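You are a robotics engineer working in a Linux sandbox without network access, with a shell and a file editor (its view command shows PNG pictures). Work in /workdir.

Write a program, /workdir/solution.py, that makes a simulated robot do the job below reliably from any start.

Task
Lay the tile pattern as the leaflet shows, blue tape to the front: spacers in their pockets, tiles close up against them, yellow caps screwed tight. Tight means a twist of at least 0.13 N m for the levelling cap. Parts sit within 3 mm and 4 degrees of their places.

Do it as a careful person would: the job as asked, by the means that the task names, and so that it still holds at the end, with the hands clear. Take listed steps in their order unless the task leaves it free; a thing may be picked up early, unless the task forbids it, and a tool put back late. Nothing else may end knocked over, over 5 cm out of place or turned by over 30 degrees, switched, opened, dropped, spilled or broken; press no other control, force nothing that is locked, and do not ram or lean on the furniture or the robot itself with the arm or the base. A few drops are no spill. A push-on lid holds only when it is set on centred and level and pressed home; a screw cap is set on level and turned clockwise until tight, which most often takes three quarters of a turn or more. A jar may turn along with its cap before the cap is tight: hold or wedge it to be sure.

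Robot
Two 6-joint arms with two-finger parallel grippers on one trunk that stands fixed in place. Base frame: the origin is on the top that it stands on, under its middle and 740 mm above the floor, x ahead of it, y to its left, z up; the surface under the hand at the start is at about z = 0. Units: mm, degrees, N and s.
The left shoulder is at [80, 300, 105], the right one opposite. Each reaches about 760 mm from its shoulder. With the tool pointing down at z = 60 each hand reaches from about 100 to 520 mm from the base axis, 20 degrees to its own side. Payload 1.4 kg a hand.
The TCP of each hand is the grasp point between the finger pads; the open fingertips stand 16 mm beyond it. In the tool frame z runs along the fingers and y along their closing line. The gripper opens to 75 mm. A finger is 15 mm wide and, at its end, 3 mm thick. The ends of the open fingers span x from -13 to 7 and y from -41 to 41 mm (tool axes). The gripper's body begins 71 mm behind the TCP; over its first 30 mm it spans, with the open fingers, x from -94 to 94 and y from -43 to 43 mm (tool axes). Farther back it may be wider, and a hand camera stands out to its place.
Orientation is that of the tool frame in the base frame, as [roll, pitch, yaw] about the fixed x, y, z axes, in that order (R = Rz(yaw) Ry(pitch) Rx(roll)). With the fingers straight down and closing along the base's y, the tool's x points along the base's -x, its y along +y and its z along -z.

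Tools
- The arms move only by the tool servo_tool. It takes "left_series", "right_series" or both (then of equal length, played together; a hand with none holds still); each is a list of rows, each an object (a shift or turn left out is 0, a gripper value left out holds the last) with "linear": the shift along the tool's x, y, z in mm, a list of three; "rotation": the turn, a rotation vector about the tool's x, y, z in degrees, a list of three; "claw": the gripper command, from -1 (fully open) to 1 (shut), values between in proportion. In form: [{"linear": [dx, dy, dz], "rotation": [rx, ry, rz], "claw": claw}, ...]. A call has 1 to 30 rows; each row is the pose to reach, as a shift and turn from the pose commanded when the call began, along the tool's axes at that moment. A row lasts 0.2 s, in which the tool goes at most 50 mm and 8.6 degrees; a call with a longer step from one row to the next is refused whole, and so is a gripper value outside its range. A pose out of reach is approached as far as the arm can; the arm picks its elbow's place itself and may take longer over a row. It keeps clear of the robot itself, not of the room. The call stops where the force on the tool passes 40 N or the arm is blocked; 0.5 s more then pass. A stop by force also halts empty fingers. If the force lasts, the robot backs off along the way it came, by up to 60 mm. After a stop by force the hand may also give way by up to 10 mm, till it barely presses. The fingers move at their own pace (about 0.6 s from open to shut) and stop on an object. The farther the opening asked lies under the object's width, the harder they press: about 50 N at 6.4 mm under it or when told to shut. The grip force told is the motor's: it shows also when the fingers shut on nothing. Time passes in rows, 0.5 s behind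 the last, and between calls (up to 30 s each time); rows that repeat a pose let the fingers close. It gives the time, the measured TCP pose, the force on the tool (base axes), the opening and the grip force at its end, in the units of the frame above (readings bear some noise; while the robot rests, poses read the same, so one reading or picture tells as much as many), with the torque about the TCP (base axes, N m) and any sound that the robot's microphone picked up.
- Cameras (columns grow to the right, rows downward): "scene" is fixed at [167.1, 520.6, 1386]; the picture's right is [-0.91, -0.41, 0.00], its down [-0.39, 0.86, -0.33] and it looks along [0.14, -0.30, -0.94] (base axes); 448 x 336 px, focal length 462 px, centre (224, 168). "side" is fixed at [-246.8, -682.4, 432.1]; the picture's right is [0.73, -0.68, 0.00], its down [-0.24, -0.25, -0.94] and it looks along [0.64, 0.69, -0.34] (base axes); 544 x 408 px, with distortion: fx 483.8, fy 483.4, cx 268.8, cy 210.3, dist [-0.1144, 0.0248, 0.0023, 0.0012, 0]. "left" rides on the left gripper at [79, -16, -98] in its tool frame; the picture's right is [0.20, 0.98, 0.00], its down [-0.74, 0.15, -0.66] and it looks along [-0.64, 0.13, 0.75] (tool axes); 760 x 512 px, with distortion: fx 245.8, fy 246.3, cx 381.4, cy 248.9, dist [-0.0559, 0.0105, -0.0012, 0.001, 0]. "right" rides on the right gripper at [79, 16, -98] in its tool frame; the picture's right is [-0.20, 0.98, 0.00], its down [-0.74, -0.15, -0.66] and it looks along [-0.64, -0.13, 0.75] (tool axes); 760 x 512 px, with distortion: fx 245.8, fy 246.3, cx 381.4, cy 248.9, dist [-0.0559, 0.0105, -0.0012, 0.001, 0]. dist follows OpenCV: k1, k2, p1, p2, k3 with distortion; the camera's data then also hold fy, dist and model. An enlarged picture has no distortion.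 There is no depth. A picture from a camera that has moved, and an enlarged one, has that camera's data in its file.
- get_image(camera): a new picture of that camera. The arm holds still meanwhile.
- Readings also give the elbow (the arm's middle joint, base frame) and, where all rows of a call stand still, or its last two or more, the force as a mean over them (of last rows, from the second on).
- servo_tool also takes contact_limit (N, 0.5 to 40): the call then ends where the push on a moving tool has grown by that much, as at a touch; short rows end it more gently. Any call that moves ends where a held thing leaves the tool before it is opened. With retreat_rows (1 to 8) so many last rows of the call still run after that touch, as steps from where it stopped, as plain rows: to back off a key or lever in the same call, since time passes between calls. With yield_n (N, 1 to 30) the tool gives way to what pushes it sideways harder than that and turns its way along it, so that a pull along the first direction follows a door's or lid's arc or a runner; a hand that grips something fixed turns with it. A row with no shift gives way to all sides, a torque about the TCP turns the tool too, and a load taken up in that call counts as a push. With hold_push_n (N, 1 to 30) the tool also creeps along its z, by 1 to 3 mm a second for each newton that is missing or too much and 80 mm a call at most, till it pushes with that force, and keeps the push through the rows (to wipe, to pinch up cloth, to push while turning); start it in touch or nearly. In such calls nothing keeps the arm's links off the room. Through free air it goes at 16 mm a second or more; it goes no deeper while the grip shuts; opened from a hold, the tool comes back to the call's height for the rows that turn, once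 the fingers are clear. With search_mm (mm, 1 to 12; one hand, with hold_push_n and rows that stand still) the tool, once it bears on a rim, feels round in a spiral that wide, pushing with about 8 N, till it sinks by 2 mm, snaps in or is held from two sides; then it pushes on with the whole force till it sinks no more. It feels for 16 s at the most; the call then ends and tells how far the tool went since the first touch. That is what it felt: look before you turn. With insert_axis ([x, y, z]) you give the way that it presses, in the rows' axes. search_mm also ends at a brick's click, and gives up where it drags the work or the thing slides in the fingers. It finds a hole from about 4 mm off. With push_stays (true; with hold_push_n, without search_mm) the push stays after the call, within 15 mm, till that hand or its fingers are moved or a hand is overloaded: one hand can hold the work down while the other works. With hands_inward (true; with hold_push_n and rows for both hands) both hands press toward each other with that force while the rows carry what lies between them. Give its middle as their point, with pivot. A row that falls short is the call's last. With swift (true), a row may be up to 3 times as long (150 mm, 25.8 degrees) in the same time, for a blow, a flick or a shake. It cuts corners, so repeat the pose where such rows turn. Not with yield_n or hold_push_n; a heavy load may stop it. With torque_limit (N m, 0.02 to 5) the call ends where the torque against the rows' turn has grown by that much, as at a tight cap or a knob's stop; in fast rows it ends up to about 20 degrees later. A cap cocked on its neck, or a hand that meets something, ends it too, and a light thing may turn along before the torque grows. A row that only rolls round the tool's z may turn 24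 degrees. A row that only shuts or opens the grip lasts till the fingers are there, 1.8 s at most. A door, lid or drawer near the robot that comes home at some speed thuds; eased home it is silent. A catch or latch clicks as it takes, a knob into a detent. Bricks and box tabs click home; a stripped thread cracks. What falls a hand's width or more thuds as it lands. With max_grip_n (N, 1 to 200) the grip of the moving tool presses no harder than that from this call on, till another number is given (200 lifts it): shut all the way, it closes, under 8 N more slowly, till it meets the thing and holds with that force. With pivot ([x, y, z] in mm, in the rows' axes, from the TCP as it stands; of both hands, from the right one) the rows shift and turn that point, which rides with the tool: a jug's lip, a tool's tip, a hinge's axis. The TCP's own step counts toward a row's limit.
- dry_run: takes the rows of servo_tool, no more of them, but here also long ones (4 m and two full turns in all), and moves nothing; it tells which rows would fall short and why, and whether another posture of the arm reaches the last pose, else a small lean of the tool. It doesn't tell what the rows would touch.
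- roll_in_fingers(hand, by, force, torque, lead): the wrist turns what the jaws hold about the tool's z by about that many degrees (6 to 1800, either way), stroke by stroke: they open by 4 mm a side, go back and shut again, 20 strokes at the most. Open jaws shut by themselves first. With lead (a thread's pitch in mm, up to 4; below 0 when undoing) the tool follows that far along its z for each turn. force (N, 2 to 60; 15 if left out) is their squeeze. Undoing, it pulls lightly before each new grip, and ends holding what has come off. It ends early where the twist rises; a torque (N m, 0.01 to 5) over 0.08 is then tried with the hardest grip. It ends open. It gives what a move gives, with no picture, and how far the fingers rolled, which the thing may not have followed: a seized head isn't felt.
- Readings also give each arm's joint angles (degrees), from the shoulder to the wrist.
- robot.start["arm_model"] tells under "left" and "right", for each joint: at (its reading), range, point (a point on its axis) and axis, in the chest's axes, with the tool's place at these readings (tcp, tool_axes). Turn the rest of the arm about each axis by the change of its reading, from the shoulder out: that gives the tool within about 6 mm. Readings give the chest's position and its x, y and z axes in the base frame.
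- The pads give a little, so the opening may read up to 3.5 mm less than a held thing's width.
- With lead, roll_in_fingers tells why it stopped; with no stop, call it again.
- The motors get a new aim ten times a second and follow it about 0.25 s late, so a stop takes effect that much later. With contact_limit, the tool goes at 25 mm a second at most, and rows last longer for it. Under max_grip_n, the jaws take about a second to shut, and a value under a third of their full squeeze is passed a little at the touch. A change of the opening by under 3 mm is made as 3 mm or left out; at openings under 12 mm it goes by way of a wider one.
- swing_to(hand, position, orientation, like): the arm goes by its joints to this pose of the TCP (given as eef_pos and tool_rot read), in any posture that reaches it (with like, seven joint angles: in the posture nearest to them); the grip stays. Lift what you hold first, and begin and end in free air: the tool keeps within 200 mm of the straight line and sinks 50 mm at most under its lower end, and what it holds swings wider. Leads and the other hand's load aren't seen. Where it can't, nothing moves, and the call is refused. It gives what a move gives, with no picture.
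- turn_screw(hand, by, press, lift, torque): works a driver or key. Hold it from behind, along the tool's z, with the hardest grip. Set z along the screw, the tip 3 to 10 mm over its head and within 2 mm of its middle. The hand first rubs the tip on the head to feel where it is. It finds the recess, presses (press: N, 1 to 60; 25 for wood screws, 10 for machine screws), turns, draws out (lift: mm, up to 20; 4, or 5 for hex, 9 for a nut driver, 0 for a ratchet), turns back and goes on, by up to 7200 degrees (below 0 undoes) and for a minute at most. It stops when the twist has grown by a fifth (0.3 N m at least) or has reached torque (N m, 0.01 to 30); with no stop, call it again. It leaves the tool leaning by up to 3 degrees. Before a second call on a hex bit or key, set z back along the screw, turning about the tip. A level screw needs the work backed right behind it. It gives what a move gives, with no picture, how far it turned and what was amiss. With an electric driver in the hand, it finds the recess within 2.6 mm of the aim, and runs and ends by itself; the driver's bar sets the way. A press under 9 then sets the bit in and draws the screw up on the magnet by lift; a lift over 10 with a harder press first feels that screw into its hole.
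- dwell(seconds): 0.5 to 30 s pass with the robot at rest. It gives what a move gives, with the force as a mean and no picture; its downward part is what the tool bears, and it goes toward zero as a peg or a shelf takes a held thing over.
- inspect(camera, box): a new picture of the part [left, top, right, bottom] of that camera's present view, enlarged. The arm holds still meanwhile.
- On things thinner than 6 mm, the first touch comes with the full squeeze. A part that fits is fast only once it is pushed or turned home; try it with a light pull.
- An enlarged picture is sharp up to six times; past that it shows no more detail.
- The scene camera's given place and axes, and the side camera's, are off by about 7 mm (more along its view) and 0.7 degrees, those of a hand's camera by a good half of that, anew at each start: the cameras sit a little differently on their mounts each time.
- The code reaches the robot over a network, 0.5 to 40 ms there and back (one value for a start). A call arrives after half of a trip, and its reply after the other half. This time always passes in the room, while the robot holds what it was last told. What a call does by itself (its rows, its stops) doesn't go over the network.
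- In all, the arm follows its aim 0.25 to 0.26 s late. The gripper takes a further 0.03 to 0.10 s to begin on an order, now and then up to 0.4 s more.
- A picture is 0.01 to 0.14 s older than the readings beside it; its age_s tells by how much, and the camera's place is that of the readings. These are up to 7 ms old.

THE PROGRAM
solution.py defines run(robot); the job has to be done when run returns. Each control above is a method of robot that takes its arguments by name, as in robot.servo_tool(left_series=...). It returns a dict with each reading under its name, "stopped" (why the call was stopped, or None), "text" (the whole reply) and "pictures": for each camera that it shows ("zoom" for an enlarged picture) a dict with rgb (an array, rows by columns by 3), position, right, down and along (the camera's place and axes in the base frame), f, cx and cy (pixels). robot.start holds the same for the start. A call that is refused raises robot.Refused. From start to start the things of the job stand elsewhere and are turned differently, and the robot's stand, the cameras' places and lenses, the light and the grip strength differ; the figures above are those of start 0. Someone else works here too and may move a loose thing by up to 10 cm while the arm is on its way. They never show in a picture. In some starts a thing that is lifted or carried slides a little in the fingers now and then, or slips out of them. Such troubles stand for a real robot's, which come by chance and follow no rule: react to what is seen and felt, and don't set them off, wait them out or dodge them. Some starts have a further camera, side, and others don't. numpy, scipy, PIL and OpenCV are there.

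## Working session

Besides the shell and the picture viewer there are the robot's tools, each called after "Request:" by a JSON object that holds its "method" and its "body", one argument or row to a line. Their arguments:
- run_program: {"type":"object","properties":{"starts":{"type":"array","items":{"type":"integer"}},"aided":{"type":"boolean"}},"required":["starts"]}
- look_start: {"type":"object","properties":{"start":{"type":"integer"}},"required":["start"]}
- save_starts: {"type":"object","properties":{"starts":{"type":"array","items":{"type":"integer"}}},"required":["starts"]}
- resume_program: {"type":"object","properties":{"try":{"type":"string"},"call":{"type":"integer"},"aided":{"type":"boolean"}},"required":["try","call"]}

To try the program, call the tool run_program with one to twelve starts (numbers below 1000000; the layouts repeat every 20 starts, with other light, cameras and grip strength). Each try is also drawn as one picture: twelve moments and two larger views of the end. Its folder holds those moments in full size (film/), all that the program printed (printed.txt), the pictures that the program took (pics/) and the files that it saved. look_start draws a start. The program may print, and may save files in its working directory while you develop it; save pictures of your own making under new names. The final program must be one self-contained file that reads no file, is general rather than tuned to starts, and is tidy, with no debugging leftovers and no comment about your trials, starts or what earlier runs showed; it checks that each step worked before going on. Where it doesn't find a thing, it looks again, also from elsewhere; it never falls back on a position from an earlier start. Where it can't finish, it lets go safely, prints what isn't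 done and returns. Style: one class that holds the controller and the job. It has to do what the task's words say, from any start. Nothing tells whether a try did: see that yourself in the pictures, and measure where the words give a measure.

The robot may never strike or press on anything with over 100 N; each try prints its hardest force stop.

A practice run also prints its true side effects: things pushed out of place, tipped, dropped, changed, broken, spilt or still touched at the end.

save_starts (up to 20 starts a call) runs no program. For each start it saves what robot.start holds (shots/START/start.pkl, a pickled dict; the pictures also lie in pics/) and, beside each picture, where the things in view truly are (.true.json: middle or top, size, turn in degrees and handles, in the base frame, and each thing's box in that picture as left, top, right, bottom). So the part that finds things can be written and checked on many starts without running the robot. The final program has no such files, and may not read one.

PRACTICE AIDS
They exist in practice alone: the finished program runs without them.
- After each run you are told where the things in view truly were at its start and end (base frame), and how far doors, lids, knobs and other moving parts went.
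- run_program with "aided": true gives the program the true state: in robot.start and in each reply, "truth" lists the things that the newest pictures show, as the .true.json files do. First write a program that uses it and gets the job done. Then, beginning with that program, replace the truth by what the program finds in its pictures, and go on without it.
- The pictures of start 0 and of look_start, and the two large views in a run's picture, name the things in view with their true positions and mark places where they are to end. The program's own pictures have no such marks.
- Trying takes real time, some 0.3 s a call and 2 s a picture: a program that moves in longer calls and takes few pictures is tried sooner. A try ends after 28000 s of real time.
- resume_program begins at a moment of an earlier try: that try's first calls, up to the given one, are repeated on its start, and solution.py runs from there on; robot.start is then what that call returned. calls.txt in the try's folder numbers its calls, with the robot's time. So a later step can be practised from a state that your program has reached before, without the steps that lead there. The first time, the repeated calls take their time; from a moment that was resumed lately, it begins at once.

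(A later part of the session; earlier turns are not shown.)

```bash
cd /workdir; cat src/d_kin.py src/e_motion.py
```

```text
# Kinematics. An arm's model holds its joints' offsets, gains and sag, and the offsets of its foot and its hand.

def make_arm(start, hand):
    given, chest = start["arm_model"][hand], np.array(start["chest position"], float)
    axes = np.array(given["axis"], float)[JOINTS]
    tool = np.eye(4)
    tool[:3, :3] = Rotation.from_matrix(np.array(given["tool_axes"]).T).as_matrix()
    tool[:3, 3] = given["tcp"] + chest
    arm = Record(name=hand, axes=axes / norm(axes, axis=1)[:, None], points=np.array(given["point"])[JOINTS] + chest,
                 zero=np.array(given["at"])[JOINTS], limits=np.array(given["range"])[JOINTS], tool=tool,
                 model=np.zeros(len(MODEL_SPREAD)), sightings=[], held=None, taken_at=None, sag=np.zeros(6), drive=np.zeros(6),
                 play=np.zeros(6), fingers_found=False, command=tool_reading(start, hand))
    arm.foot = arm.points[0]
    arm.motors = arm.goal = motor_angles(arm, start)
    arm.camera = inv(arm.command) @ camera_pose(start["pictures"][hand])
    arm.lens = make_view(start["pictures"][hand], np.eye(4))
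    return arm


def tool_reading(reply, hand):
    pose = np.eye(4)
    pose[:3, :3] = Rotation.from_euler("xyz", reply[hand + "_tool_rot"], degrees=True).as_matrix()
    pose[:3, 3] = reply[hand + "_eef_pos"]
    return pose


def motor_angles(arm, reply):
    """The joint angles, made finer by the reading of the tool's pose."""
    angles = np.array(reply[arm.name + "_joint angles"], float)[JOINTS]
    finer = solve(arm, tool_reading(reply, arm.name)[None], angles, chain)[0][0]
    return np.clip(finer, angles - 0.05, angles + 0.05)


def chain(arm, angles):
    """Tool poses as the motors tell them for rows of joint angles, and their Jacobians."""
    count = len(angles)
    turns = Rotation.from_rotvec(((angles - arm.zero)[..., None] * arm.axes).reshape(-1, 3), degrees=True)
    steps = np.tile(np.eye(4), (count, 6, 1, 1))
    steps[..., :3, :3] = turns.as_matrix().reshape(count, 6, 3, 3)
    steps[..., :3, 3] = arm.points - np.einsum("njab,jb->nja", steps[..., :3, :3], arm.points)
    for joint in range(1, 6):
        steps[:, joint] = steps[:, joint - 1] @ steps[:, joint]
    poses = steps[:, 5] @ arm.tool
    axes = np.einsum("njab,jb->nja", steps[..., :3, :3], arm.axes)
    points = np.einsum("njab,jb->nja", steps[..., :3, :3], arm.points) + steps[..., :3, 3]
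    speeds = np.radians(np.cross(axes, poses[:, None, :3, 3] - points))
    return poses, np.concatenate([speeds, axes], 2).transpose(0, 2, 1)


def true_chain(arm, angles, model=None):
    """The same for the hand as it truly stands."""
    model = arm.model if model is None else model
    bent = angles + model[:6] + model[6:12] * np.radians(angles - MID_POSTURE)
    bent[:, 1:4] += model[12:15] * chain(arm, angles)[1][:, 2, 1:4] / 5
    poses, jacobians = chain(arm, bent)
    foot = frame(*arm.foot)
    return foot @ twist(model[15:21]) @ inv(foot) @ poses @ twist(model[21:27]), jacobians


def solve(arm, targets, near=None, forward=true_chain):
    """Joint angles for these tool poses, and how many degrees they keep from the joints' limits."""
    if near is None:
        toward = bearing(targets[:, :3, 3] - 44 * targets[:, :3, 0] - 150 * targets[:, :3, 2] - arm.foot)
        heading = bearing(targets[:, :3, 1]) - 90
        near = np.tile(MID_POSTURE, (len(targets), 1)).astype(float)
        near[:, 0] = toward * arm.axes[0, 2]
        near[:, 5] = wrap(heading - toward) * np.sign(arm.axes[5, 2])
    angles = np.array(np.broadcast_to(near, (len(targets), 6)))
    for _ in range(12):
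        poses, jacobians = forward(arm, angles)
        turn = Rotation.from_matrix(targets[:, :3, :3] @ poses[:, :3, :3].transpose(0, 2, 1)).as_rotvec(degrees=True)
        error = np.c_[targets[:, :3, 3] - poses[:, :3, 3], turn]
        if np.abs(error).max() < 0.01:
            break
        back = jacobians.transpose(0, 2, 1)
        step = np.linalg.solve(back @ jacobians + 1e-3 * np.eye(6), back @ error[..., None])[..., 0]
        angles += step * np.minimum(1, 25 / (np.abs(step).max(1, keepdims=True) + 1e-9))
    room = np.minimum(angles - arm.limits[:, 0], arm.limits[:, 1] - angles).min(1)
    return angles, np.where(np.abs(error).max(1) < 0.2, room, -90)


def solve_leaning(arm, targets, near=None):
    """As solve, but a pose too far for the elbow is drawn in, and one too high for the wrist leans out about the tips."""
    targets = targets.copy()
    for _ in range(16):
        angles, room = solve(arm, targets, near)
        inward = arm.foot[:2] - targets[:, :2, 3]
        far = ((angles[:, 2] < 16) | (room == -90)) & (norm(inward, axis=1) > 380)
        if far.any():
            targets[far, :2, 3] += 0.012 * inward[far]
            continue
        excess = angles[:, 3] - (arm.limits[3, 1] - 1.5)
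        if excess.max() < 0.3:
            break
        toward = np.radians(angles[:, 0] * arm.axes[0, 2])
        axes = np.c_[np.sin(toward), -np.cos(toward), 0 * toward] * np.clip(0.55 * excess, 0, 15)[:, None]
        tips = targets[:, :3, 3] + FINGERTIP * targets[:, :3, 2]
        targets[:, :3, :3] = Rotation.from_rotvec(axes, degrees=True).as_matrix() @ targets[:, :3, :3]
        targets[:, :3, 3] = tips - FINGERTIP * targets[:, :3, 2]
        near = angles
    return angles, room


def clearance(arm, angles):
    """How far the gripper and its camera keep from the arm's own shoulder."""
    tools = chain(arm, angles)[0]
    cameras = (tools @ arm.camera)[:, :3, 3]
    for_camera = norm(cameras[:, :2] - arm.foot[:2], axis=1) - np.clip(163 - 0.6 * cameras[:, 2], 40, 95)
    for_gripper = norm(tools[:, :2, 3] - arm.foot[:2], axis=1) - np.minimum(142, 92 + 0.75 * np.abs(angles[:, 5]))
    return np.minimum(for_camera, for_gripper)


def strain(arm, hands):
    """How near these poses are to the arm's limits: 0 well within them, infinite beyond."""
    angles, room = solve(arm, hands)
    spare, bend = clearance(arm, angles), angles[:, 2] - 25
    cost = 2 * np.maximum(8 - room, 0) + np.maximum(15 - spare, 0) + np.maximum(15 - bend, 0)
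    return np.where((room > 1.5) & (spare > 0) & (bend > 0), cost, np.inf)


def is_calibrated(arm):
    return arm.fingers_found and len(arm.sightings) >= 4


def calibrate(arms, board):
    """Fits the arms' models and the level board's pose to the board as the hands saw it; gives that pose."""
    arms = [arm for arm in arms if arm.sightings]
    count = len(MODEL_SPREAD)

    def misfits(values):
        back, parts = inv(frame(*values[:4])), []
        for arm, model in zip(arms, values[4:].reshape(-1, count)):
            hands = true_chain(arm, np.array([s.angles for s in arm.sightings]), model)[0]
            errors = untwist(back @ hands @ arm.camera @ np.array([s.board for s in arm.sightings]))
            errors = errors / np.array([s.doubt for s in arm.sightings])
            parts.append(errors / (1 + np.square(errors).sum(1, keepdims=True) / 30) ** 0.25)
        anchor = (values[:4] - begin[:4]) / [30, 30, 30, 5]
        return np.r_[np.concatenate(parts).ravel(), (values[4:].reshape(-1, count) / MODEL_SPREAD).ravel(), anchor]

    begin = np.r_[board[:3, 3], yaw_of(board), np.concatenate([arm.model for arm in arms])]
    values = least_squares(misfits, begin, x_scale="jac", max_nfev=25).x
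    for arm, model in zip(arms, values[4:].reshape(-1, count)):
        arm.model = model
    return frame(*values[:4])


def leaflet_steps():
    """The leaflet's steps as lists of slots. A slot's part is set down at its place from the height of rise, and ends at home."""
    def slot(kind, sort, home, rise, outward=0, upward=0):
        return Record(kind=kind, sort=sort, home=home, place=frame(0, outward, upward) @ home, rise=rise, part=None, done=False)

    steps = [[slot("spacer", "spacer", frame(u, v, -POCKET_DEPTH), 7) for u, v in POCKETS]]
    for row, colours in PATTERN.items():
        v = ROW_AT[row]
        steps.append([slot("tile", colour, frame(u, v), 13 if v else 39, 5 * np.sign(v)) for u, colour in zip(COLUMN_AT, colours)])
    return steps + [[slot("cap", "cap", frame(u, v, HEIGHT["tile"]), 21, upward=CAP_SEAT) for u, v in POCKETS]]


class TileSetter:
    """Drives the two arms and does the job. A step that fails its check raises RuntimeError and is tried again."""

    def __init__(self, robot):
        self.robot = robot
        self.reply = robot.start
        self.arms = {hand: make_arm(robot.start, hand) for hand in HANDS}
        self.active = None
        self.level = 2 * BOARD_THICKNESS
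        self.board = None
        self.parts = []
        self.hints = []
        self.letdowns = []
        self.stock_known = False
        self.failed_routes = []
        self.steps = leaflet_steps()

    # Moving

    def hand(self, arm):
        """Where the hand truly is."""
        return true_chain(arm, (arm.motors - arm.play)[None])[0][0]

    def opening(self, arm):
        return self.reply[arm.name + "_gripper_width"]

    def take_reading(self, arm, reply):
        self.reply = reply
        arm.motors = motor_angles(arm, reply)

    def resume(self, arm):
        """After a stop, the servo holds the pose that it has reached."""
        arm.command, arm.goal = tool_reading(self.reply, arm.name), arm.motors - arm.play

    def send(self, arm, commands, opening=None, **options):
        """Has the servo follow these commanded poses."""
        poses, last, pace = [], arm.command, 3 if options.get("swift") else 1
        for command in commands:
            step = untwist(inv(last) @ command)
            poses += list(between(last, command, int(max(norm(step[:3]) / 46, norm(step[3:]) / 8) / pace) + 1))
            last = command
        for first in range(0, len(poses), 30):
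            batch = np.array(poses[first:first + 30])
            rows = [{"linear": step[:3].tolist(), "rotation": step[3:].tolist()} for step in untwist(inv(arm.command) @ batch)]
            if opening is not None:
                rows[0]["claw"] = float(np.clip(1 - 2 * opening / FULL_OPENING, -1, 1))
            self.take_reading(arm, self.robot.servo_tool(**{arm.name + "_series": rows}, **options))
            arm.command = batch[-1]
            short = "out of reach" in self.reply["text"] and norm(untwist(inv(arm.command) @ tool_reading(self.reply, arm.name))) > 6
            if self.reply["stopped"] or short:
                self.resume(arm)
                raise RuntimeError(self.reply["stopped"] or "the arm fell short")

    def follow(self, arm, path, **options):
        """Takes the joints through these angles, commanding ahead of them by their sag, friction and backlash."""
        commands = []
        for angles in path:
            moves = np.abs(angles - arm.goal) > 0.03
            arm.drive = np.where(moves, np.sign(angles - arm.goal), arm.drive)
            arm.goal = np.where(moves, angles, arm.goal)
            commands.append(arm.goal + arm.sag + arm.drive * (FRICTION + BACKLASH))
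        arm.play = arm.drive * BACKLASH
        self.send(arm, chain(arm, np.clip(commands, arm.limits[:, 0] + 0.1, arm.limits[:, 1] - 0.1))[0], **options)

    def trim(self, arm, gain=1.0):
        """Learns from where the joints came to rest in free air."""
        lag = arm.goal + arm.play - arm.motors
        if np.abs(lag).max() < 2.5:
            arm.sag = np.clip(arm.sag + gain * lag, -2, 2)
        else:
            arm.command = chain(arm, (arm.motors + arm.sag + arm.drive * FRICTION)[None])[0][0]
            arm.goal = arm.motors - arm.play

    def joints_for(self, arm, poses, near=None, slack=1):
        angles, room = solve_leaning(arm, np.array(poses), near)
        if room.min() < -slack:
            raise RuntimeError("a pose is out of reach")
        return np.clip(angles, arm.limits[:, 0] + 0.4, arm.limits[:, 1] - 0.4)

    def move(self, arm, *targets, step=10, **options):
        """Straight moves from pose to pose."""
        poses = [true_chain(arm, arm.goal[None])[0][0]]
        for target in targets:
            change = untwist(inv(poses[-1]) @ target)
            poses += list(between(poses[-1], target, int(max(norm(change[:3]) / step, norm(change[3:]) / 6)) + 1))
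        self.follow(arm, self.joints_for(arm, poses[1:], arm.goal, 4), **options)

    def miss(self, arm, target):
        """The fingertips' shift and turn from where they would be at the target."""
        return untwist(frame(z=-FINGERTIP) @ inv(target) @ self.hand(arm) @ frame(z=FINGERTIP))

    def aim(self, arm, target, within, **options):
        """Comes down on the target till the fingertips are that near; the joints take the same way each time."""
        if strain(arm, target[None])[0] == np.inf and solve(arm, target[None], arm.goal)[1][0] < 0.3:
            raise RuntimeError("a pose is out of reach")
        height = max(self.hand(arm)[2, 3] - target[2, 3], 6)
        for _ in range(4):
            path = self.joints_for(arm, [frame(z=z) @ target for z in np.r_[np.arange(height, 7, -12), 6, 6, 6, 3, 0]], arm.goal, 12)
            path[:-3] += SWERVE
            self.follow(arm, path, **options)
            miss = self.miss(arm, target)
            if norm(miss[:3]) < within and norm(miss[3:]) < 0.7 * within:
                return
            if norm(miss[:3]) > 12:
                raise RuntimeError("the hand is held up")
            self.trim(arm, 0.5)
            height = 6

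    def travel(self, arm, target, **options):
        """Up, across above everything, and down to the target."""
        if self.active not in (None, arm):
            self.park(self.active)
        self.active = arm
        here = self.hand(arm)
        hanging = max(FINGERTIP, norm(arm.held.in_hand[:3, 3])) + 8 if arm.held else FINGERTIP
        level = self.level + HEIGHT["spacer"] + 14 + hanging
        tops = np.array([frame(z=max(level - pose[2, 3], 0)) @ pose for pose in (here, target)])
        rise = self.joints_for(arm, between(here, tops[0], int((tops[0, 2, 3] - here[2, 3]) / 14) + 1), arm.motors, 20)
        fall = self.joints_for(arm, [tops[1], *between(tops[1], target, int((tops[1, 2, 3] - target[2, 3]) / 14) + 1)], None, 12)
        change = fall[0] - rise[-1]
        count = int(max(norm(tops[1, :3, 3] - tops[0, :3, 3]) / 34, np.abs(change).max() / 7)) + 2
        share = np.linspace(0, 1, count + 1)[1:-1]
        share -= 0.07 * np.sin(2 * np.pi * share)
        swing = rise[-1] + share[:, None] * change
        poses = true_chain(arm, swing)[0]
        outward = poses[:, :2, 3] - arm.foot[:2]
        radii = norm(outward, axis=1)
        bulge = (1 - np.cos(np.radians(change[0] / 2))) * 4 * share * (1 - share) * radii
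        poses[:, :2, 3] += np.maximum(-bulge, 10 - clearance(arm, swing))[:, None] * outward / radii[:, None]
        poses[:, 2, 3] = tops[0, 2, 3] + share * (tops[1, 2, 3] - tops[0, 2, 3])
        across, room = solve_leaning(arm, poses, swing)
        self.follow(arm, np.r_[rise, np.where(room[:, None] > -1, across, swing), fall], **options)
        self.trim(arm, 0.4)

    def park(self, arm):
        """Takes the arm out of the other one's way."""
        self.active = arm
        self.travel(arm, frame(*arm.foot[:2], 150, 25 * SIDE[arm.name]) @ frame(x=250) @ DOWN)
        self.active = None

    def set_fingers(self, arm, opening, **options):
        self.send(arm, [arm.command], opening, **options)
```

```bash
cd /workdir; cat src/f_look.py src/g_plan.py
```

```text
    # Looking

    def look(self, arm, points=None):
        """A picture from the hand: the whole of it, or the part that shows these points, enlarged."""
        camera = self.hand(arm) @ arm.camera
        if points is None:
            picture = self.robot.get_image(camera=arm.name)["pictures"][arm.name]
        else:
            pixels, size = project(arm.lens, apply(inv(camera), points)), arm.lens.size
            extent = size * np.clip((np.ptp(pixels, axis=0) / size).max(), 1 / 5, 0.9)
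            corner = np.clip((pixels.min(0) + pixels.max(0) - extent) / 2, 0, size - extent)
            box = np.r_[corner, corner + extent].round().tolist()
            picture = self.robot.inspect(camera=arm.name, box=box)["pictures"]["zoom"]
        return make_view(picture, camera, posed(gripper_solids(self.opening(arm)), inv(arm.camera)))

    def look_closely(self, arm, kind, *poses, margin=8):
        cloud = SHAPES[kind].cloud
        box = grid(*zip(cloud.min(0) - [margin, margin, 0], cloud.max(0) + [margin, margin, 0]))
        return self.look(arm, np.concatenate([apply(pose, box) for pose in poses]))

    def outlook(self, arm, spot, turn=0):
        """A pose from which the camera sees this spot clear of the fingers, or None."""
        point, choices = np.r_[spot, self.level], grid(span(100, 20), np.arange(0, 26, 5))
        toward = bearing(point - arm.foot)
        poses = twist(np.outer(toward + choices[:, 0], np.eye(6)[5])) @ twist(np.outer(-choices[:, 1], np.eye(6)[4])) @ DOWN
        poses[:, :3, 3] = point - poses[:, :3, :3] @ (arm.camera[:3, 3] + 230 * np.array([-0.33, 0, 0.944]))
        cost = strain(arm, poses) + choices[:, 1] + 0.12 * np.abs(choices[:, 0] - turn)
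        cost[poses[:, 2, 3] < self.level + 70] = np.inf
        return poses[cost.argmin()] if cost.min() < np.inf else None

    # Calibrating

    def find_board(self):
        """Finds the board in the scene camera's picture, or else with the hands' cameras."""
        def views():
            picture = self.robot.get_image(camera="scene")["pictures"]["scene"]
            yield make_view(picture, camera_pose(picture))
            for spot, arm in itertools.product(grid([300, 400], [0, 120, -120]), self.arms.values()):
                pose = self.outlook(arm, spot)
                if pose is not None:
                    self.travel(arm, pose)
                    yield self.look(arm)

        for view in views():
            fit = board_by_its_tape(view, self.level)
            if fit and fit.quality > 0.35:
                self.board = levelled(fit.pose)
                return
        raise RuntimeError("the board is not to be seen")

    def find_fingers(self, arm):
        """Learns how the camera sits on the hand from a picture of the open fingers."""
        hand = self.hand(arm)
        view = self.look(arm, apply(hand, grid([-12, 16], [-52, 52], [0, 24])))
        view.solids = []
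        offsets = grid(span(12, 1.2), span(11, 1.2), span(14, 1.2), [0], [0], [0])
        fingers = [(finger_shape(self.opening(arm)), np.eye(4))]
        fit = locate([view], fingers, hand, offsets, 1.2, [8, 8, 8, 0.03, 0.03, 0.03], finest=0.4)
        if fit and fit.quality > 0.42:
            arm.camera, arm.fingers_found = inv(twist(fit.offset)) @ arm.camera, True

    def calibrate_arm(self, arm):
        """Looks at the board from various postures and fits the arm's model to what it saw."""
        for number, (turn, lean, roll, height, back) in enumerate(POSTURES):
            toward = bearing(self.board[:3, 3] - arm.foot)
            above = frame(*self.board[:3, 3] + [0, 0, height], toward)
            poses = np.array([above @ frame(x=-nearer, yaw=-turn * SIDE[arm.name]) @ twist([-back, 0, 0, roll, -lean - more, 0]) @ DOWN
                              for more in (0, 8, 16) for nearer in range(0, 220, 10)])
            usable = strain(arm, poses) < np.inf
            if not usable.any():
                continue
            self.travel(arm, poses[usable.argmax()], opening=FULL_OPENING)
            if number > 1 and not arm.fingers_found:
                self.find_fingers(arm)
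            view = self.look(arm)
            if len(arm.sightings) < 3:
                offsets = grid(span(60, 7), span(60, 7), span(12, 12), span(4, 4), span(4, 4), span(9, 3))
                fit = locate([view], alone("board"), self.board, offsets, 7, [40, 40, 20, 5, 5, 6], tries=6, finest=1.5)
            else:
                offsets = grid(span(18, 4), span(18, 4), span(8, 8), span(2, 2), span(2, 2), span(3, 1.5))
                fit = locate([view], alone("board"), self.board, offsets, 4, [15, 15, 10, 2, 2, 3], finest=1.5)
            if fit and fit.quality > 0.4:
                doubt = np.hypot(fit.doubt, [0.4, 0.4, 0.4, 0.08, 0.08, 0.08])
                arm.sightings.append(Record(angles=arm.motors - arm.play, board=inv(view.pose) @ fit.pose, doubt=doubt))
                self.board = calibrate(self.arms.values(), self.board)
                self.level = self.board[2, 3]
        if not is_calibrated(arm):
            raise RuntimeError(f"the {arm.name} arm can't be calibrated")

    # Finding the parts

    def survey(self, spot, turn=0):
        """Notes the parts that can be seen about this spot."""
        arm = self.arms["left" if spot[1] > 0 else "right"]
        pose = self.outlook(arm, spot, turn)
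        if pose is None:
            return
        self.travel(arm, pose, opening=FULL_OPENING)
        noted = []
        for found in parts_in(self.look(arm), self.level - BOARD_THICKNESS):
            known = next((part for part in self.parts if same_spot(part, found)), None)
            if known is None and not found.sure:
                self.hints.append(found)
            elif known is None:
                self.parts.append(found)
                noted.append(found)
            elif found.sure and not known.slot and not any(known is part for part in noted):
                add_hues(known, found.hues)
                if found.clarity > 0.9 * known.clarity:
                    known.pose, known.clarity = found.pose, found.clarity
                noted.append(known)

    def is_doubtful(self, part):
        """Whether a loose part was seen at this very spot twice before, and could not be had."""
        return not part.slot and sum(norm(part.pose[:2, 3] - spot) < 8 for spot in self.letdowns) > 1

    def count(self, sort):
        return sum(sort_of(part) == sort and not self.is_doubtful(part) for part in self.parts)

    def missing(self):
        return [sort for sort, count in STOCK.items() if self.count(sort) < count]

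    def forget(self, *parts):
        """These parts are not where they were; the search for them begins there."""
        for part in parts:
            self.parts = [other for other in self.parts if other is not part]
            part.clarity = 100
            self.hints.append(part)
            self.letdowns.append(part.pose[:2, 3])
        self.stock_known = False

    def review_colours(self):
        """Glare makes a glaze look pale, so pale tiles get a look from both sides while there are too many of them."""
        for turn, part in itertools.product((70, -70), self.parts):
            if sort_of(part) == "cream" and not part.slot and turn not in part.sides and self.count("cream") > STOCK["cream"]:
                part.sides.append(turn)
                self.survey(part.pose[:2, 3], turn)

    def search(self, turn):
        """Looks from one side till no part is missing: where there are hints of one, then everywhere."""
        kinds = {sort if sort in GRIP else "tile" for sort in self.missing()}
        hints = [hint for hint in self.hints if hint.kind in kinds and not any(same_spot(hint, part) for part in self.parts)]
        spots = np.array([hint.pose[:2, 3] for hint in hints]).reshape(-1, 2)
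        first = list(spots[peaks(spots, np.array([hint.clarity for hint in hints]), 60, 4)])
        kin = [part.pose[:2, 3] for part in self.parts if part.kind in kinds and not self.on_board(part)]
        middle = first[0] if first else np.mean(kin, 0) if kin else self.board[:2, 3]
        for spot in first + sorted(grid([240, 370, 500], self.board[1, 3] + span(420, 140)), key=lambda spot: norm(spot - middle)):
            self.review_colours()
            if self.missing():
                self.survey(spot, turn)

    def take_stock(self, step):
        """Searches once for whatever is missing, and again from other sides for what this step needs."""
        def lacking():
            return {slot.sort for slot in step if not slot.part} - {sort_of(part) for part in self.parts if not part.slot}

        for turn in (0, 70, -70, 35, -35):
            if lacking() or not self.stock_known:
                self.search(turn)
                self.stock_known = True
        if lacking():
            raise LookupError(f"a {step[0].kind} is nowhere to be seen")
        if not self.missing():
            self.hints = []

    # Seeing things close by

    def on_board(self, part):
        return part.in_hand is None and (np.abs(inv(self.board) @ part.pose[:, 3])[:2] < [168, 115]).all()

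    def blockers(self, *ignored):
        """The solids of all parts but these."""
        others = [part for part in self.parts if not any(part is one for one in ignored)]
        return [planes for part in others for planes in posed(SHAPES[part.kind].solids, part.pose)]

    def sight_board(self, views, ignored=None):
        """Finds the board anew, with what lies on it, as seen from where the hand is now."""
        riders = [part for part in self.parts if self.on_board(part)]
        shown = [part for part in riders if part is not ignored]
        pieces = alone("board") + [(SHAPES[part.kind], inv(self.board) @ part.pose) for part in shown]
        best = Record(quality=0.25, pose=None)
        for reach, grain, lift, tilt in ((6, 2, 4, 1), (24, 4, 12, 2), (110, 6, 8, 2)):
            if best.quality < (0.5 if reach < 100 else 0.38):
                offsets = grid(span(reach, grain), span(reach, grain), span(lift, max(grain, 3)), [0], [0], span(reach / 5, grain / 2))
                spread = [reach, reach, lift, tilt, tilt, reach / 4]
                fit = locate(views, pieces, self.board, offsets, grain, spread, self.blockers(*shown), tries=2 * tilt, finest=0.7)
                best = fit if fit and fit.quality > best.quality + 0.04 else best
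        if best.pose is None:
            raise RuntimeError("the board is not where it was")
        for part in riders:
            part.pose = best.pose @ inv(self.board) @ part.pose
        self.board = best.pose

    def sight_part(self, views, part, reach, tilt=1.0, level=None):
        """Finds a part that lies within reach of where it is thought to be, or flat at this level over the board."""
        kind, grain = part.kind, max(1.5, reach / 7)
        guess, lift = (part.pose, 4) if level is None else (self.board @ levelled(inv(self.board) @ part.pose, level), 0.3)
        turn = {"tile": 0.7 * reach, "spacer": 1.5 * reach, "cap": 0.01}[kind]
        tilts = span(2 * tilt, 5)
        offsets = grid(span(reach, grain), span(reach, grain), span(lift * reach / 8, 2 * grain), tilts, tilts, span(turn, 2 * grain))
        spread = np.array([reach, reach, lift, tilt, tilt, turn])
        blockers = self.blockers(part) + posed(SHAPES["board"].solids, self.board) * (level is not None)
        fit = locate(views, alone(kind), guess, offsets, grain, spread, blockers, tries=3)
        if not fit or fit.quality < (0.4 if norm(fit.offset[:2]) < 8 else 0.55):
            return False
        part.pose = polish(views, alone(kind), fit, guess, spread, blockers).pose
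        return True

    def sight_held(self, arm, views):
        """Finds how the held part sits in the fingers."""
        part, hand = arm.held, self.hand(arm)
        pinch = frame(z=GRIP[part.kind].tips + 4, yaw=bearing(inv(part.in_hand)[:3, 1]) - 90)
        spin = {"tile": 1, "spacer": 10, "cap": 0.01}[part.kind]
        pieces, guess, spread = [(SHAPES[part.kind], inv(pinch))], hand @ part.in_hand @ pinch, np.array([5, 2, 5, 1.5, 8, spin])
        offsets = grid(span(9, 1.5), span(3, 1.5), np.arange(-9, 4, 1.5), [0], span(15, 3.75), span(spin, 5))
        blockers = self.blockers(part) + posed(SHAPES["board"].solids, self.board)
        searches = ((offsets[offsets[:, 4] == 0], 1), (offsets, 1.5))
        fit = best_of(locate(views, pieces, guess, starts, grain, spread, blockers, tries=3) for starts, grain in searches)
        if not fit or fit.quality < 0.3:
            raise RuntimeError(f"the {part.kind} is not seen in the fingers")
        part.pose = polish(views, pieces, fit, guess, spread, blockers).pose @ inv(pinch)
        part.in_hand = inv(hand) @ part.pose
        self.confirm_colour(views[0], part)

    def confirm_colour(self, view, part):
        sort = sort_of(part)
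        add_hues(part, glaze_hues(view, part.pose))
        if sort_of(part) != sort:
            raise RuntimeError("the tile has another colour")

    # Planning

    def efforts(self, arm, part, pose, rise, opening, *ignored):
        """What each grip on a part at this pose costs the arm, by heading and lean; infinite where it can't be had."""
        grips = grips_on(part.kind)
        hands = pose @ grips.reshape(-1, 4, 4)
        if norm(pose[:2, 3] - arm.foot[:2]) > 640:
            return np.full(grips.shape[:2], np.inf)
        cost = np.maximum(strain(arm, hands), strain(arm, frame(z=rise + 6) @ hands))
        others = [other for other in self.parts if not any(other is one for one in (part, *ignored))]
        rails = SHAPES["board"].cloud[SHAPES["board"].cloud[:, 2] > 5]
        points = np.concatenate([apply(self.board, rails)] + [apply(other.pose, SHAPES[other.kind].cloud) for other in others])
        points = points[norm(points[:, :2] - pose[:2, 3], axis=1) < 140]
        cost += np.where(in_the_way(hands, opening, points, 1), np.inf, 10.0 * in_the_way(hands, opening, points, 7))
        return cost.reshape(grips.shape[:2]) + 0.5 * LEANS

    def route(self, part, start, place, rise):
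        """The cheapest way for one arm to carry a part from a pose to a place on the board."""
        grip, best = GRIP[part.kind], Record(cost=np.inf)
        for opening, arm in itertools.product((grip.wide, grip.loose), self.arms.values()):
            taking = self.efforts(arm, part, start, 0, opening) + 2 * (arm is not self.active) + 30 * (opening < grip.wide)
            for tried in self.failed_routes:
                if tried.arm is arm and tried.kind == part.kind:
                    taking += 4
                    taking[tried.heading] += 8
            if taking.min() >= best.cost:
                continue
            setting = self.efforts(arm, part, self.board @ place, rise, grip.loose, *self.neighbours(part, place))
            costs = np.array([taking + np.roll(setting, -turn * len(setting) // grip.alike, 0) for turn in range(grip.alike)])
            turn, heading, lean = np.unravel_index(costs.argmin(), costs.shape)
            if costs.min() < best.cost:
                best = Record(cost=costs.min(), arm=arm, kind=part.kind, heading=heading, grip=grips_on(part.kind)[heading, lean],
                              opening=opening, rise=rise, place=place @ frame(yaw=turn * 360 / grip.alike))
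        return best

    def neighbours(self, part, place):
        """What a part at this place is meant to lie close to: the laid tiles, or the spacer under a cap."""
        if part.kind == "tile":
            return [other for other in self.parts if other.kind == "tile" and other.slot]
        middle = (self.board @ place)[:2, 3]
        return [other for other in self.parts if part.kind == "cap" and other.kind == "spacer" and norm(other.pose[:2, 3] - middle) < 5]

    def resting_places(self, part):
        """Free places on the board, or for a cap on a tile, where a part may wait; those between the arms come first."""
        others = [other for other in self.parts if other is not part and self.on_board(other)]
        if part.kind == "cap":
            places = [levelled(inv(self.board) @ other.pose, HEIGHT["tile"]) for other in others if other.kind == "tile" and other.slot]
            others = [other for other in others if other.kind != "tile"]
        elif part.kind == "spacer":
            places = [frame(u, v) for u, v in grid(span(110, 55), span(80, 80)) if abs(u) != 55 or v]
        else:
            places = [frame(u, v, 0, yaw) for u, v, yaw in grid(span(90, 45), [-80, 80], span(20, 20))]
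            places += [frame(u, v, 0, yaw) for u, v, yaw in grid([-108, 108], [-55, 0, 55], [60, 90, 120])]
        points = np.concatenate([np.full((1, 3), 1000.0)] + [apply(inv(self.board) @ other.pose, SHAPES[other.kind].cloud) for other in others])
        size = SHAPES[part.kind].cloud.max(0)[:2]
        places = [place for place in places if (np.abs(apply(inv(place), points))[:, :2] > size + [6, 9]).any(1).all()
                  and (np.abs(apply(place, rectangle(*size, 0)))[:, :2] < [152, 125]).all()]
        return sorted(places, key=lambda place: max(norm((self.board @ place)[:2, 3] - arm.foot[:2]) for arm in self.arms.values()))

    def relay(self, part, slot):
        """The first half of the cheapest way to a slot by a resting place."""
        best, total, count = None, np.inf, 0
        for place in self.resting_places(part):
            first = self.route(part, part.pose, place, 13)
            cost = first.cost + (self.route(part, self.board @ place, slot.place, slot.rise).cost if first.cost < np.inf else 0)
            if cost < total:
                best, total = first, cost
            count += cost < np.inf
            if count == 8:
                break
        return best

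    def next_move(self, step):
        """Shares the loose parts out among the open slots; gives a part, its slot in this step and the way to go."""
        slots = [slot for slots in self.steps for slot in slots if slot.part is None and slot.kind == step[0].kind]
        parts = [part for part in self.parts if part.kind == step[0].kind and not part.slot]
        routes = [[self.route(part, part.pose, slot.place, slot.rise) if sort_of(part) == slot.sort else None for part in parts]
                  for slot in slots]
        costs = np.array([[min(route.cost, 100) if route else 1e4 for route in row] for row in routes]).reshape(len(slots), len(parts))
        costs += [150 * self.is_doubtful(part) for part in parts]
        costs -= 200 * np.outer([any(slot is one for one in step) for slot in slots], [self.on_board(part) for part in parts])
        shares = set(zip(*linear_sum_assignment(costs)))
        moves = [((i, j) not in shares, route.cost < np.inf, not self.on_board(parts[j]), slots[i].place[0, 3] == 0, route.cost, i, j)
                 for i, row in enumerate(routes) for j, route in enumerate(row) if route and any(slots[i] is slot for slot in step)]
        for *_, cost, i, j in sorted(moves):
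            route = routes[i][j] if cost < np.inf else self.relay(parts[j], slots[i])
            if route:
                return parts[j], slots[i] if cost < np.inf else None, route
        self.forget(*parts)
        raise RuntimeError(f"no {step[0].kind} can be brought to its place")

    def stroke_for(self, slot):
        """The arm that turns a slot's cap best, its grip at the start of a stroke and how far the stroke goes."""
        best = Record(cost=np.inf)
        for arm in self.arms.values():
            costs = self.efforts(arm, slot.part, self.board @ slot.home, 30, GRIP["cap"].loose, *self.neighbours(slot.part, slot.home))
            for count in range(4, 15):
                worst = np.max([np.roll(costs, back, 0) for back in range(count)], 0) - 6 * count + 8 * (arm is not self.active)
                if worst.min() < best.cost:
                    grip = grips_on("cap")[np.unravel_index(worst.argmin(), worst.shape)]
                    best = Record(cost=worst.min(), arm=arm, grip=frame(z=2) @ grip, sweep=15 * (count - 1))
        if best.cost == np.inf:
            raise RuntimeError("the cap can't be turned")
        return best
```

```bash
cd /workdir; cat src/h_work.py src/z_run.py
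```

```text
    # Taking and setting down

    def take(self, part, route):
        """Grips a part after a close look at it."""
        arm, kind = route.arm, part.kind
        self.travel(arm, frame(z=HEIGHT[kind] - GRIP[kind].tips + 22) @ part.pose @ route.grip, opening=route.opening)
        view = self.look_closely(arm, kind, part.pose, margin=16)
        if not self.sight_part([view], part, 14):
            self.forget(part)
            raise RuntimeError(f"the {kind} is not where it was")
        self.confirm_colour(view, part)
        self.aim(arm, part.pose @ route.grip, 2)
        self.set_fingers(arm, 0, max_grip_n=200)
        if not self.holds(arm, part):
            self.forget(part)
            raise RuntimeError(f"the fingers missed the {kind}")
        in_hand = inv(self.hand(arm)) @ part.pose
        part.in_hand = frame(y=-apply(in_hand, [0, 0, GRIP[kind].tips])[1]) @ in_hand
        arm.held, arm.taken_at = part, Record(hand=self.hand(arm), in_hand=part.in_hand)

    def holds(self, arm, part):
        return -5 < self.opening(arm) - GRIP[part.kind].width < 3

    def sight_both(self, arm, place):
        """Sees the held part and the board; gives the hand's pose that has the part at the place."""
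        part = arm.held
        if not self.holds(arm, part):
            raise RuntimeError(f"the {part.kind} has slipped out of the fingers")
        part.pose = self.hand(arm) @ part.in_hand
        views = [self.look(arm), self.look_closely(arm, part.kind, part.pose, self.board @ place)]
        self.sight_board(views)
        self.sight_held(arm, views[1:])
        return self.board @ place @ inv(part.in_hand)

    def lower(self, arm, place, top, bottom, allowed):
        """Taps the held part down from top to bottom over a place, till the hand gets within allowed of the bottom."""
        part, bias = arm.held, np.zeros(2)
        for attempt in range(12):
            goal = self.sight_both(arm, place) if attempt % 3 == 2 else self.board @ place @ inv(part.in_hand)
            self.move(arm, frame(*bias, top) @ goal, frame(*bias, top) @ goal, frame(*bias, bottom) @ goal, step=5)
            landed = (self.hand(arm) @ part.in_hand - self.board @ place)[:3, 3]
            if landed[2] < bottom + allowed:
                return
            bias = np.clip(bias - 0.5 * landed[:2], -3, 3)
            self.move(arm, frame(z=top - landed[2]) @ levelled(self.hand(arm) @ part.in_hand) @ inv(part.in_hand))
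        raise RuntimeError(f"the {part.kind} does not go down")

    def set_down(self, arm, place, rise):
        """Lowers the held part from that height into a place on the board and lets go once it is down."""
        part = arm.held
        self.travel(arm, frame(z=rise + 5) @ self.board @ place @ inv(part.in_hand))
        self.aim(arm, frame(z=rise) @ self.sight_both(arm, place), 1.6)
        if rise > 20:
            self.lower(arm, place, rise, rise - 11, 4.5)
            rise = min(rise - 11, 13)
        self.lower(arm, place, rise, -4, 6.4)
        self.let_go(arm)
        self.check(arm, part, place[2, 3])

    def let_go(self, arm):
        """Opens the fingers and lifts them clear."""
        part, kind = arm.held, arm.held.kind
        part.pose = self.hand(arm) @ part.in_hand
        self.set_fingers(arm, GRIP[kind].loose)
        arm.held = part.in_hand = None
        self.lift(arm, HEIGHT[kind] - GRIP[kind].tips + 22)

    def lift(self, arm, height):
        self.move(arm, frame(z=height) @ true_chain(arm, arm.goal[None])[0][0])

    def check(self, arm, part, level):
        """Measures where a part lies on the board, at about this level; looks again from higher up if need be."""
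        for reach, tilt in ((6, 3), (14, 6)):
            views = [self.look(arm), self.look_closely(arm, part.kind, part.pose, margin=reach + 2)]
            self.sight_board(views, part)
            if part.kind == "tile" and self.sight_part(views[1:], part, reach, 0.15, level) or self.sight_part(views[1:], part, reach, tilt):
                return
            self.lift(arm, 20)
        if not part.slot:
            self.forget(part)
        raise RuntimeError(f"the {part.kind} is not where it was set down")

    def offset(self, part, place):
        """A part's shift from a place, its turn from it and its tilt."""
        pose = inv(self.board @ place) @ part.pose
        return pose[:3, 3], wrap(yaw_of(pose), 360 / GRIP[part.kind].alike) * (part.kind != "cap"), tilt_of(pose)

    def sits(self, part, place, slack=0):
        shift, turn, tilt = self.offset(part, place)
        return norm(shift[:2]) < 2.4 + slack and shift[2] < 2.2 and abs(turn) < 3.2 + slack and tilt < 3.5 + slack

    # Pushing and screwing home

    def push_home(self, slot):
        """Pushes a tile of an outer row against its spacers with the shut fingers."""
        part, side, lag = slot.part, np.sign(slot.home[1, 3]), 1.8 if slot.home[0, 3] else 3.5
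        for _ in range(6):
            shift, turn, _ = self.offset(part, slot.home)
            gap, slope = side * shift[1], side * np.radians(turn)
            if gap + 45 * slope * -np.sign(slot.home[0, 3] or -slope) < 0.7 and gap < 1.1 and abs(turn) < 2:
                return
            along = np.clip(1040 * slope / max(gap, 0.5), -34, 34)
            way = gap + slope * along + lag
            touch = self.board @ slot.home @ frame(shift[0] + along + np.clip(along, -5, 5), side * (28.6 + gap + slope * along), 1)
            start, near, end = (touch @ frame(y=side * y) for y in (5, 0.5, -way))
            costs = {hand: np.maximum(self.efforts(arm, part, start, 8, 0), self.efforts(arm, part, end, 0, 0)) + 20 * (arm is not self.active)
                     for hand, arm in self.arms.items()}
            hand = min(costs, key=lambda name: costs[name].min())
            if costs[hand].min() == np.inf:
                raise RuntimeError("the tile can't be pushed")
            arm, grip = self.arms[hand], grips_on("tile")[np.unravel_index(costs[hand].argmin(), costs[hand].shape)]
            above = frame(z=26) @ start @ grip
            if arm is not self.active or norm(untwist(inv(above) @ self.hand(arm)) / [1, 1, 1, 0.3, 0.3, 0.3]) > 90:
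                self.travel(arm, above, opening=0)
                self.check(arm, part, 0)
                continue
            self.move(arm, above, opening=0)
            self.aim(arm, start @ grip, 1.6)
            self.move(arm, near @ grip, end @ grip, end @ grip, step=2.5)
            self.move(arm, end @ frame(y=4 * side) @ grip, above)
            part.pose = self.board @ slot.home @ frame(shift[0], side * gap / 3, 0, yaw_of(inv(self.board @ slot.home) @ part.pose) - turn)
            self.check(arm, part, 0)
            lag = min(lag + 0.8, 4)

    def turn_cap(self, stroke, axis, turns, **options):
        """Takes the hand about a cap's axis through these clockwise turns, along the thread; gives the torque on it."""
        poses = [axis @ frame(z=-CAP_PITCH * turn / 360, yaw=-turn) @ stroke.grip for turn in turns]
        self.follow(stroke.arm, self.joints_for(stroke.arm, poses, None, 4), **options)
        return self.reply[stroke.arm.name + "_ft_torque"][2]

    def screw_down(self, slot):
        """Spins a cap down in long strokes with a light grip, then tightens it degree by degree with a firm one."""
        cap, stroke = slot.part, self.stroke_for(slot)
        arm, heights, drags, stopped = stroke.arm, [np.inf], [], False
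        self.travel(arm, frame(z=30) @ self.board @ levelled(inv(self.board) @ cap.pose, yaw=0) @ stroke.grip, opening=GRIP["cap"].loose)
        self.check(arm, cap, None)
        for _ in range(40):
            axis, height = self.board @ levelled(inv(self.board) @ cap.pose, yaw=0), self.offset(cap, slot.home)[0][2]
            if norm(self.miss(arm, axis @ stroke.grip)[:3]) > 2.2:
                self.aim(arm, axis @ stroke.grip, 2)
            if height < 2 and (stopped or height > heights[-1] - 0.4):
                turned = self.tighten(stroke, axis, max(np.median(drags), 0.03))
                if turned < stroke.sweep:
                    break
            elif len(heights) > 5 and height > heights[-5] - 0.8:
                if height > CAP_SEAT - 1.5:
                    cap.slot = slot.part = None
                raise RuntimeError("the cap does not run down")
            else:
                turned, stopped = self.spin(stroke, axis)
            heights.append(height)
            self.set_fingers(arm, GRIP["cap"].loose)
            back = np.r_[np.arange(turned - 10, 0, -20), 0, 0, 0]
            sunk = frame(z=-min(CAP_PITCH * turned / 360, height))
            drags.append(-self.turn_cap(stroke, sunk @ axis, back, swift=True))
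            cap.pose = sunk @ cap.pose
            if not self.sight_part([self.look_closely(arm, "cap", cap.pose)], cap, 5, 2):
                raise RuntimeError("the cap is not seen on its spacer")
        else:
            raise RuntimeError("the cap does not get tight")
        self.set_fingers(arm, GRIP["cap"].loose)
        self.lift(arm, 30)
        self.check(arm, cap, None)

    def spin(self, stroke, axis):
        """One stroke with a grip that slips before it does harm; gives how far it went and whether the twist stopped it."""
        self.set_fingers(stroke.arm, 0, max_grip_n=10)
        turns = np.r_[2, 6, 12, 20, np.linspace(32, stroke.sweep, max(stroke.sweep - 10, 0) // 13)]
        try:
            self.turn_cap(stroke, frame(z=-1) @ axis, turns, swift=True, torque_limit=0.15)
        except RuntimeError as stop:
            if "torque" not in str(stop):
                raise
            heading = bearing((axis @ stroke.grip)[:3, 1]) - bearing(self.hand(stroke.arm)[:3, 1])
            return wrap(heading - 90) + 90, True
        return stroke.sweep, False

    def tighten(self, stroke, axis, drag):
        """Turns on till the twist, less the wrist's own drag, is enough; gives how far that was."""
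        self.set_fingers(stroke.arm, 0, max_grip_n=40)
        turned, twist_felt = 0, 0
        while twist_felt < CAP_TWIST and turned < stroke.sweep:
            turned += 1.2 if twist_felt > 0.04 or turned < 5 else 3
            twist_felt = self.turn_cap(stroke, frame(z=-1) @ axis, [turned] * 4) - drag
            if twist_felt > CAP_TWIST - 0.02:
                twist_felt = np.mean([self.turn_cap(stroke, frame(z=-1) @ axis, [turned]) for _ in range(4)]) - drag
        return turned

    # The job

    def bring(self, part, slot, route):
        """Carries a part along a route, and sees that it sits at its slot's place, if it has one."""
        self.failed_routes.append(route)
        self.take(part, route)
        self.set_down(route.arm, route.place, route.rise)
        if slot:
            if not self.sits(part, slot.place, 3 * (slot.place != slot.home).any()):
                raise RuntimeError(f"the {part.kind} does not sit in its place")
            part.slot, slot.part = slot, part
        self.failed_routes = []

    def finish(self, slot):
        """Pushes or screws a part home, and sees that it sits there."""
        if slot.kind == "cap":
            self.screw_down(slot)
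        elif slot.kind == "tile" and slot.home[1, 3]:
            self.push_home(slot)
        if not self.sits(slot.part, slot.home):
            raise RuntimeError(f"the {slot.kind} is not home")
        shift, turn, _ = self.offset(slot.part, slot.home)
        slot.part.pose = self.board @ slot.home @ frame(*shift[:2] / 2, 0, turn / 2)
        slot.done = True

    def put_back(self, arm):
        """Sets the held part down where it was taken."""
        self.travel(arm, frame(z=14) @ arm.taken_at.hand)
        self.move(arm, arm.taken_at.hand, arm.taken_at.hand, step=5)
        arm.held.in_hand = arm.taken_at.in_hand
        self.let_go(arm)

    def recover(self):
        """Frees both hands after a setback."""
        for arm in self.arms.values():
            part = arm.held
            if part and self.holds(arm, part):
                self.put_back(arm)
            elif part:
                part.pose, part.in_hand, arm.held = self.hand(arm) @ part.in_hand, None, None
                self.forget(part)
            elif arm is self.active and 3 < self.opening(arm) < 70:
                self.set_fingers(arm, min(self.opening(arm) + 10, FULL_OPENING))

    def persist(self, action, *arguments):
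        """Does an action; after a setback, frees the hands and takes it up again."""
        for attempt in range(8):
            try:
                if attempt:
                    self.recover()
                return action(*arguments)
            except (RuntimeError, self.robot.Refused) as setback:
                reason = setback
                self.setback(setback)
        raise RuntimeError(reason)

    def setback(self, setback):
        pass

    def advance(self, step):
        """Does the next thing that one of the leaflet's steps needs."""
        unfinished = [slot for slot in step if slot.part and not slot.done]
        if unfinished:
            self.finish(unfinished[0])
        else:
            self.take_stock(step)
            self.bring(*self.next_move(step))

    def do_step(self, step):
        for _ in range(6 * len(step)):
            self.persist(self.advance, step)
            if all(slot.done for slot in step):
                return
        raise RuntimeError(f"the {step[0].kind}s don't get to their places")

    def prepare(self):
        """Calibrates both arms and finds the board and the parts."""
        for arm in self.arms.values():
            self.park(arm)
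        if self.board is None:
            self.find_board()
        for arm in self.arms.values():
            if not is_calibrated(arm):
                self.calibrate_arm(arm)
            for x, y in ((130, 260), (130, 410), (30, 410), (-70, 410), (-70, 260), (30, 260)):
                self.survey(self.board[:2, 3] + [x, y * SIDE[arm.name]])

    def withdraw(self):
        self.recover()
        for arm in sorted(self.arms.values(), key=lambda arm: arm is not self.active):
            self.park(arm)

    def work(self):
        """Does the job, and tells what is left undone."""
        try:
            self.persist(self.prepare)
            for step in self.steps:
                self.do_step(step)
        except (RuntimeError, LookupError) as reason:
            print("Gave up:", reason)
        try:
            self.persist(self.withdraw)
        except RuntimeError as reason:
            print("The hands may not be clear:", reason)
        left = [f"{slot.sort} at {slot.home[:2, 3]}" for step in self.steps for slot in step if not slot.done]
        print("Not done: " + ", ".join(left) if left else "All parts are home and the caps are tight.")


def run(robot):
    TileSetter(robot).work()
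```

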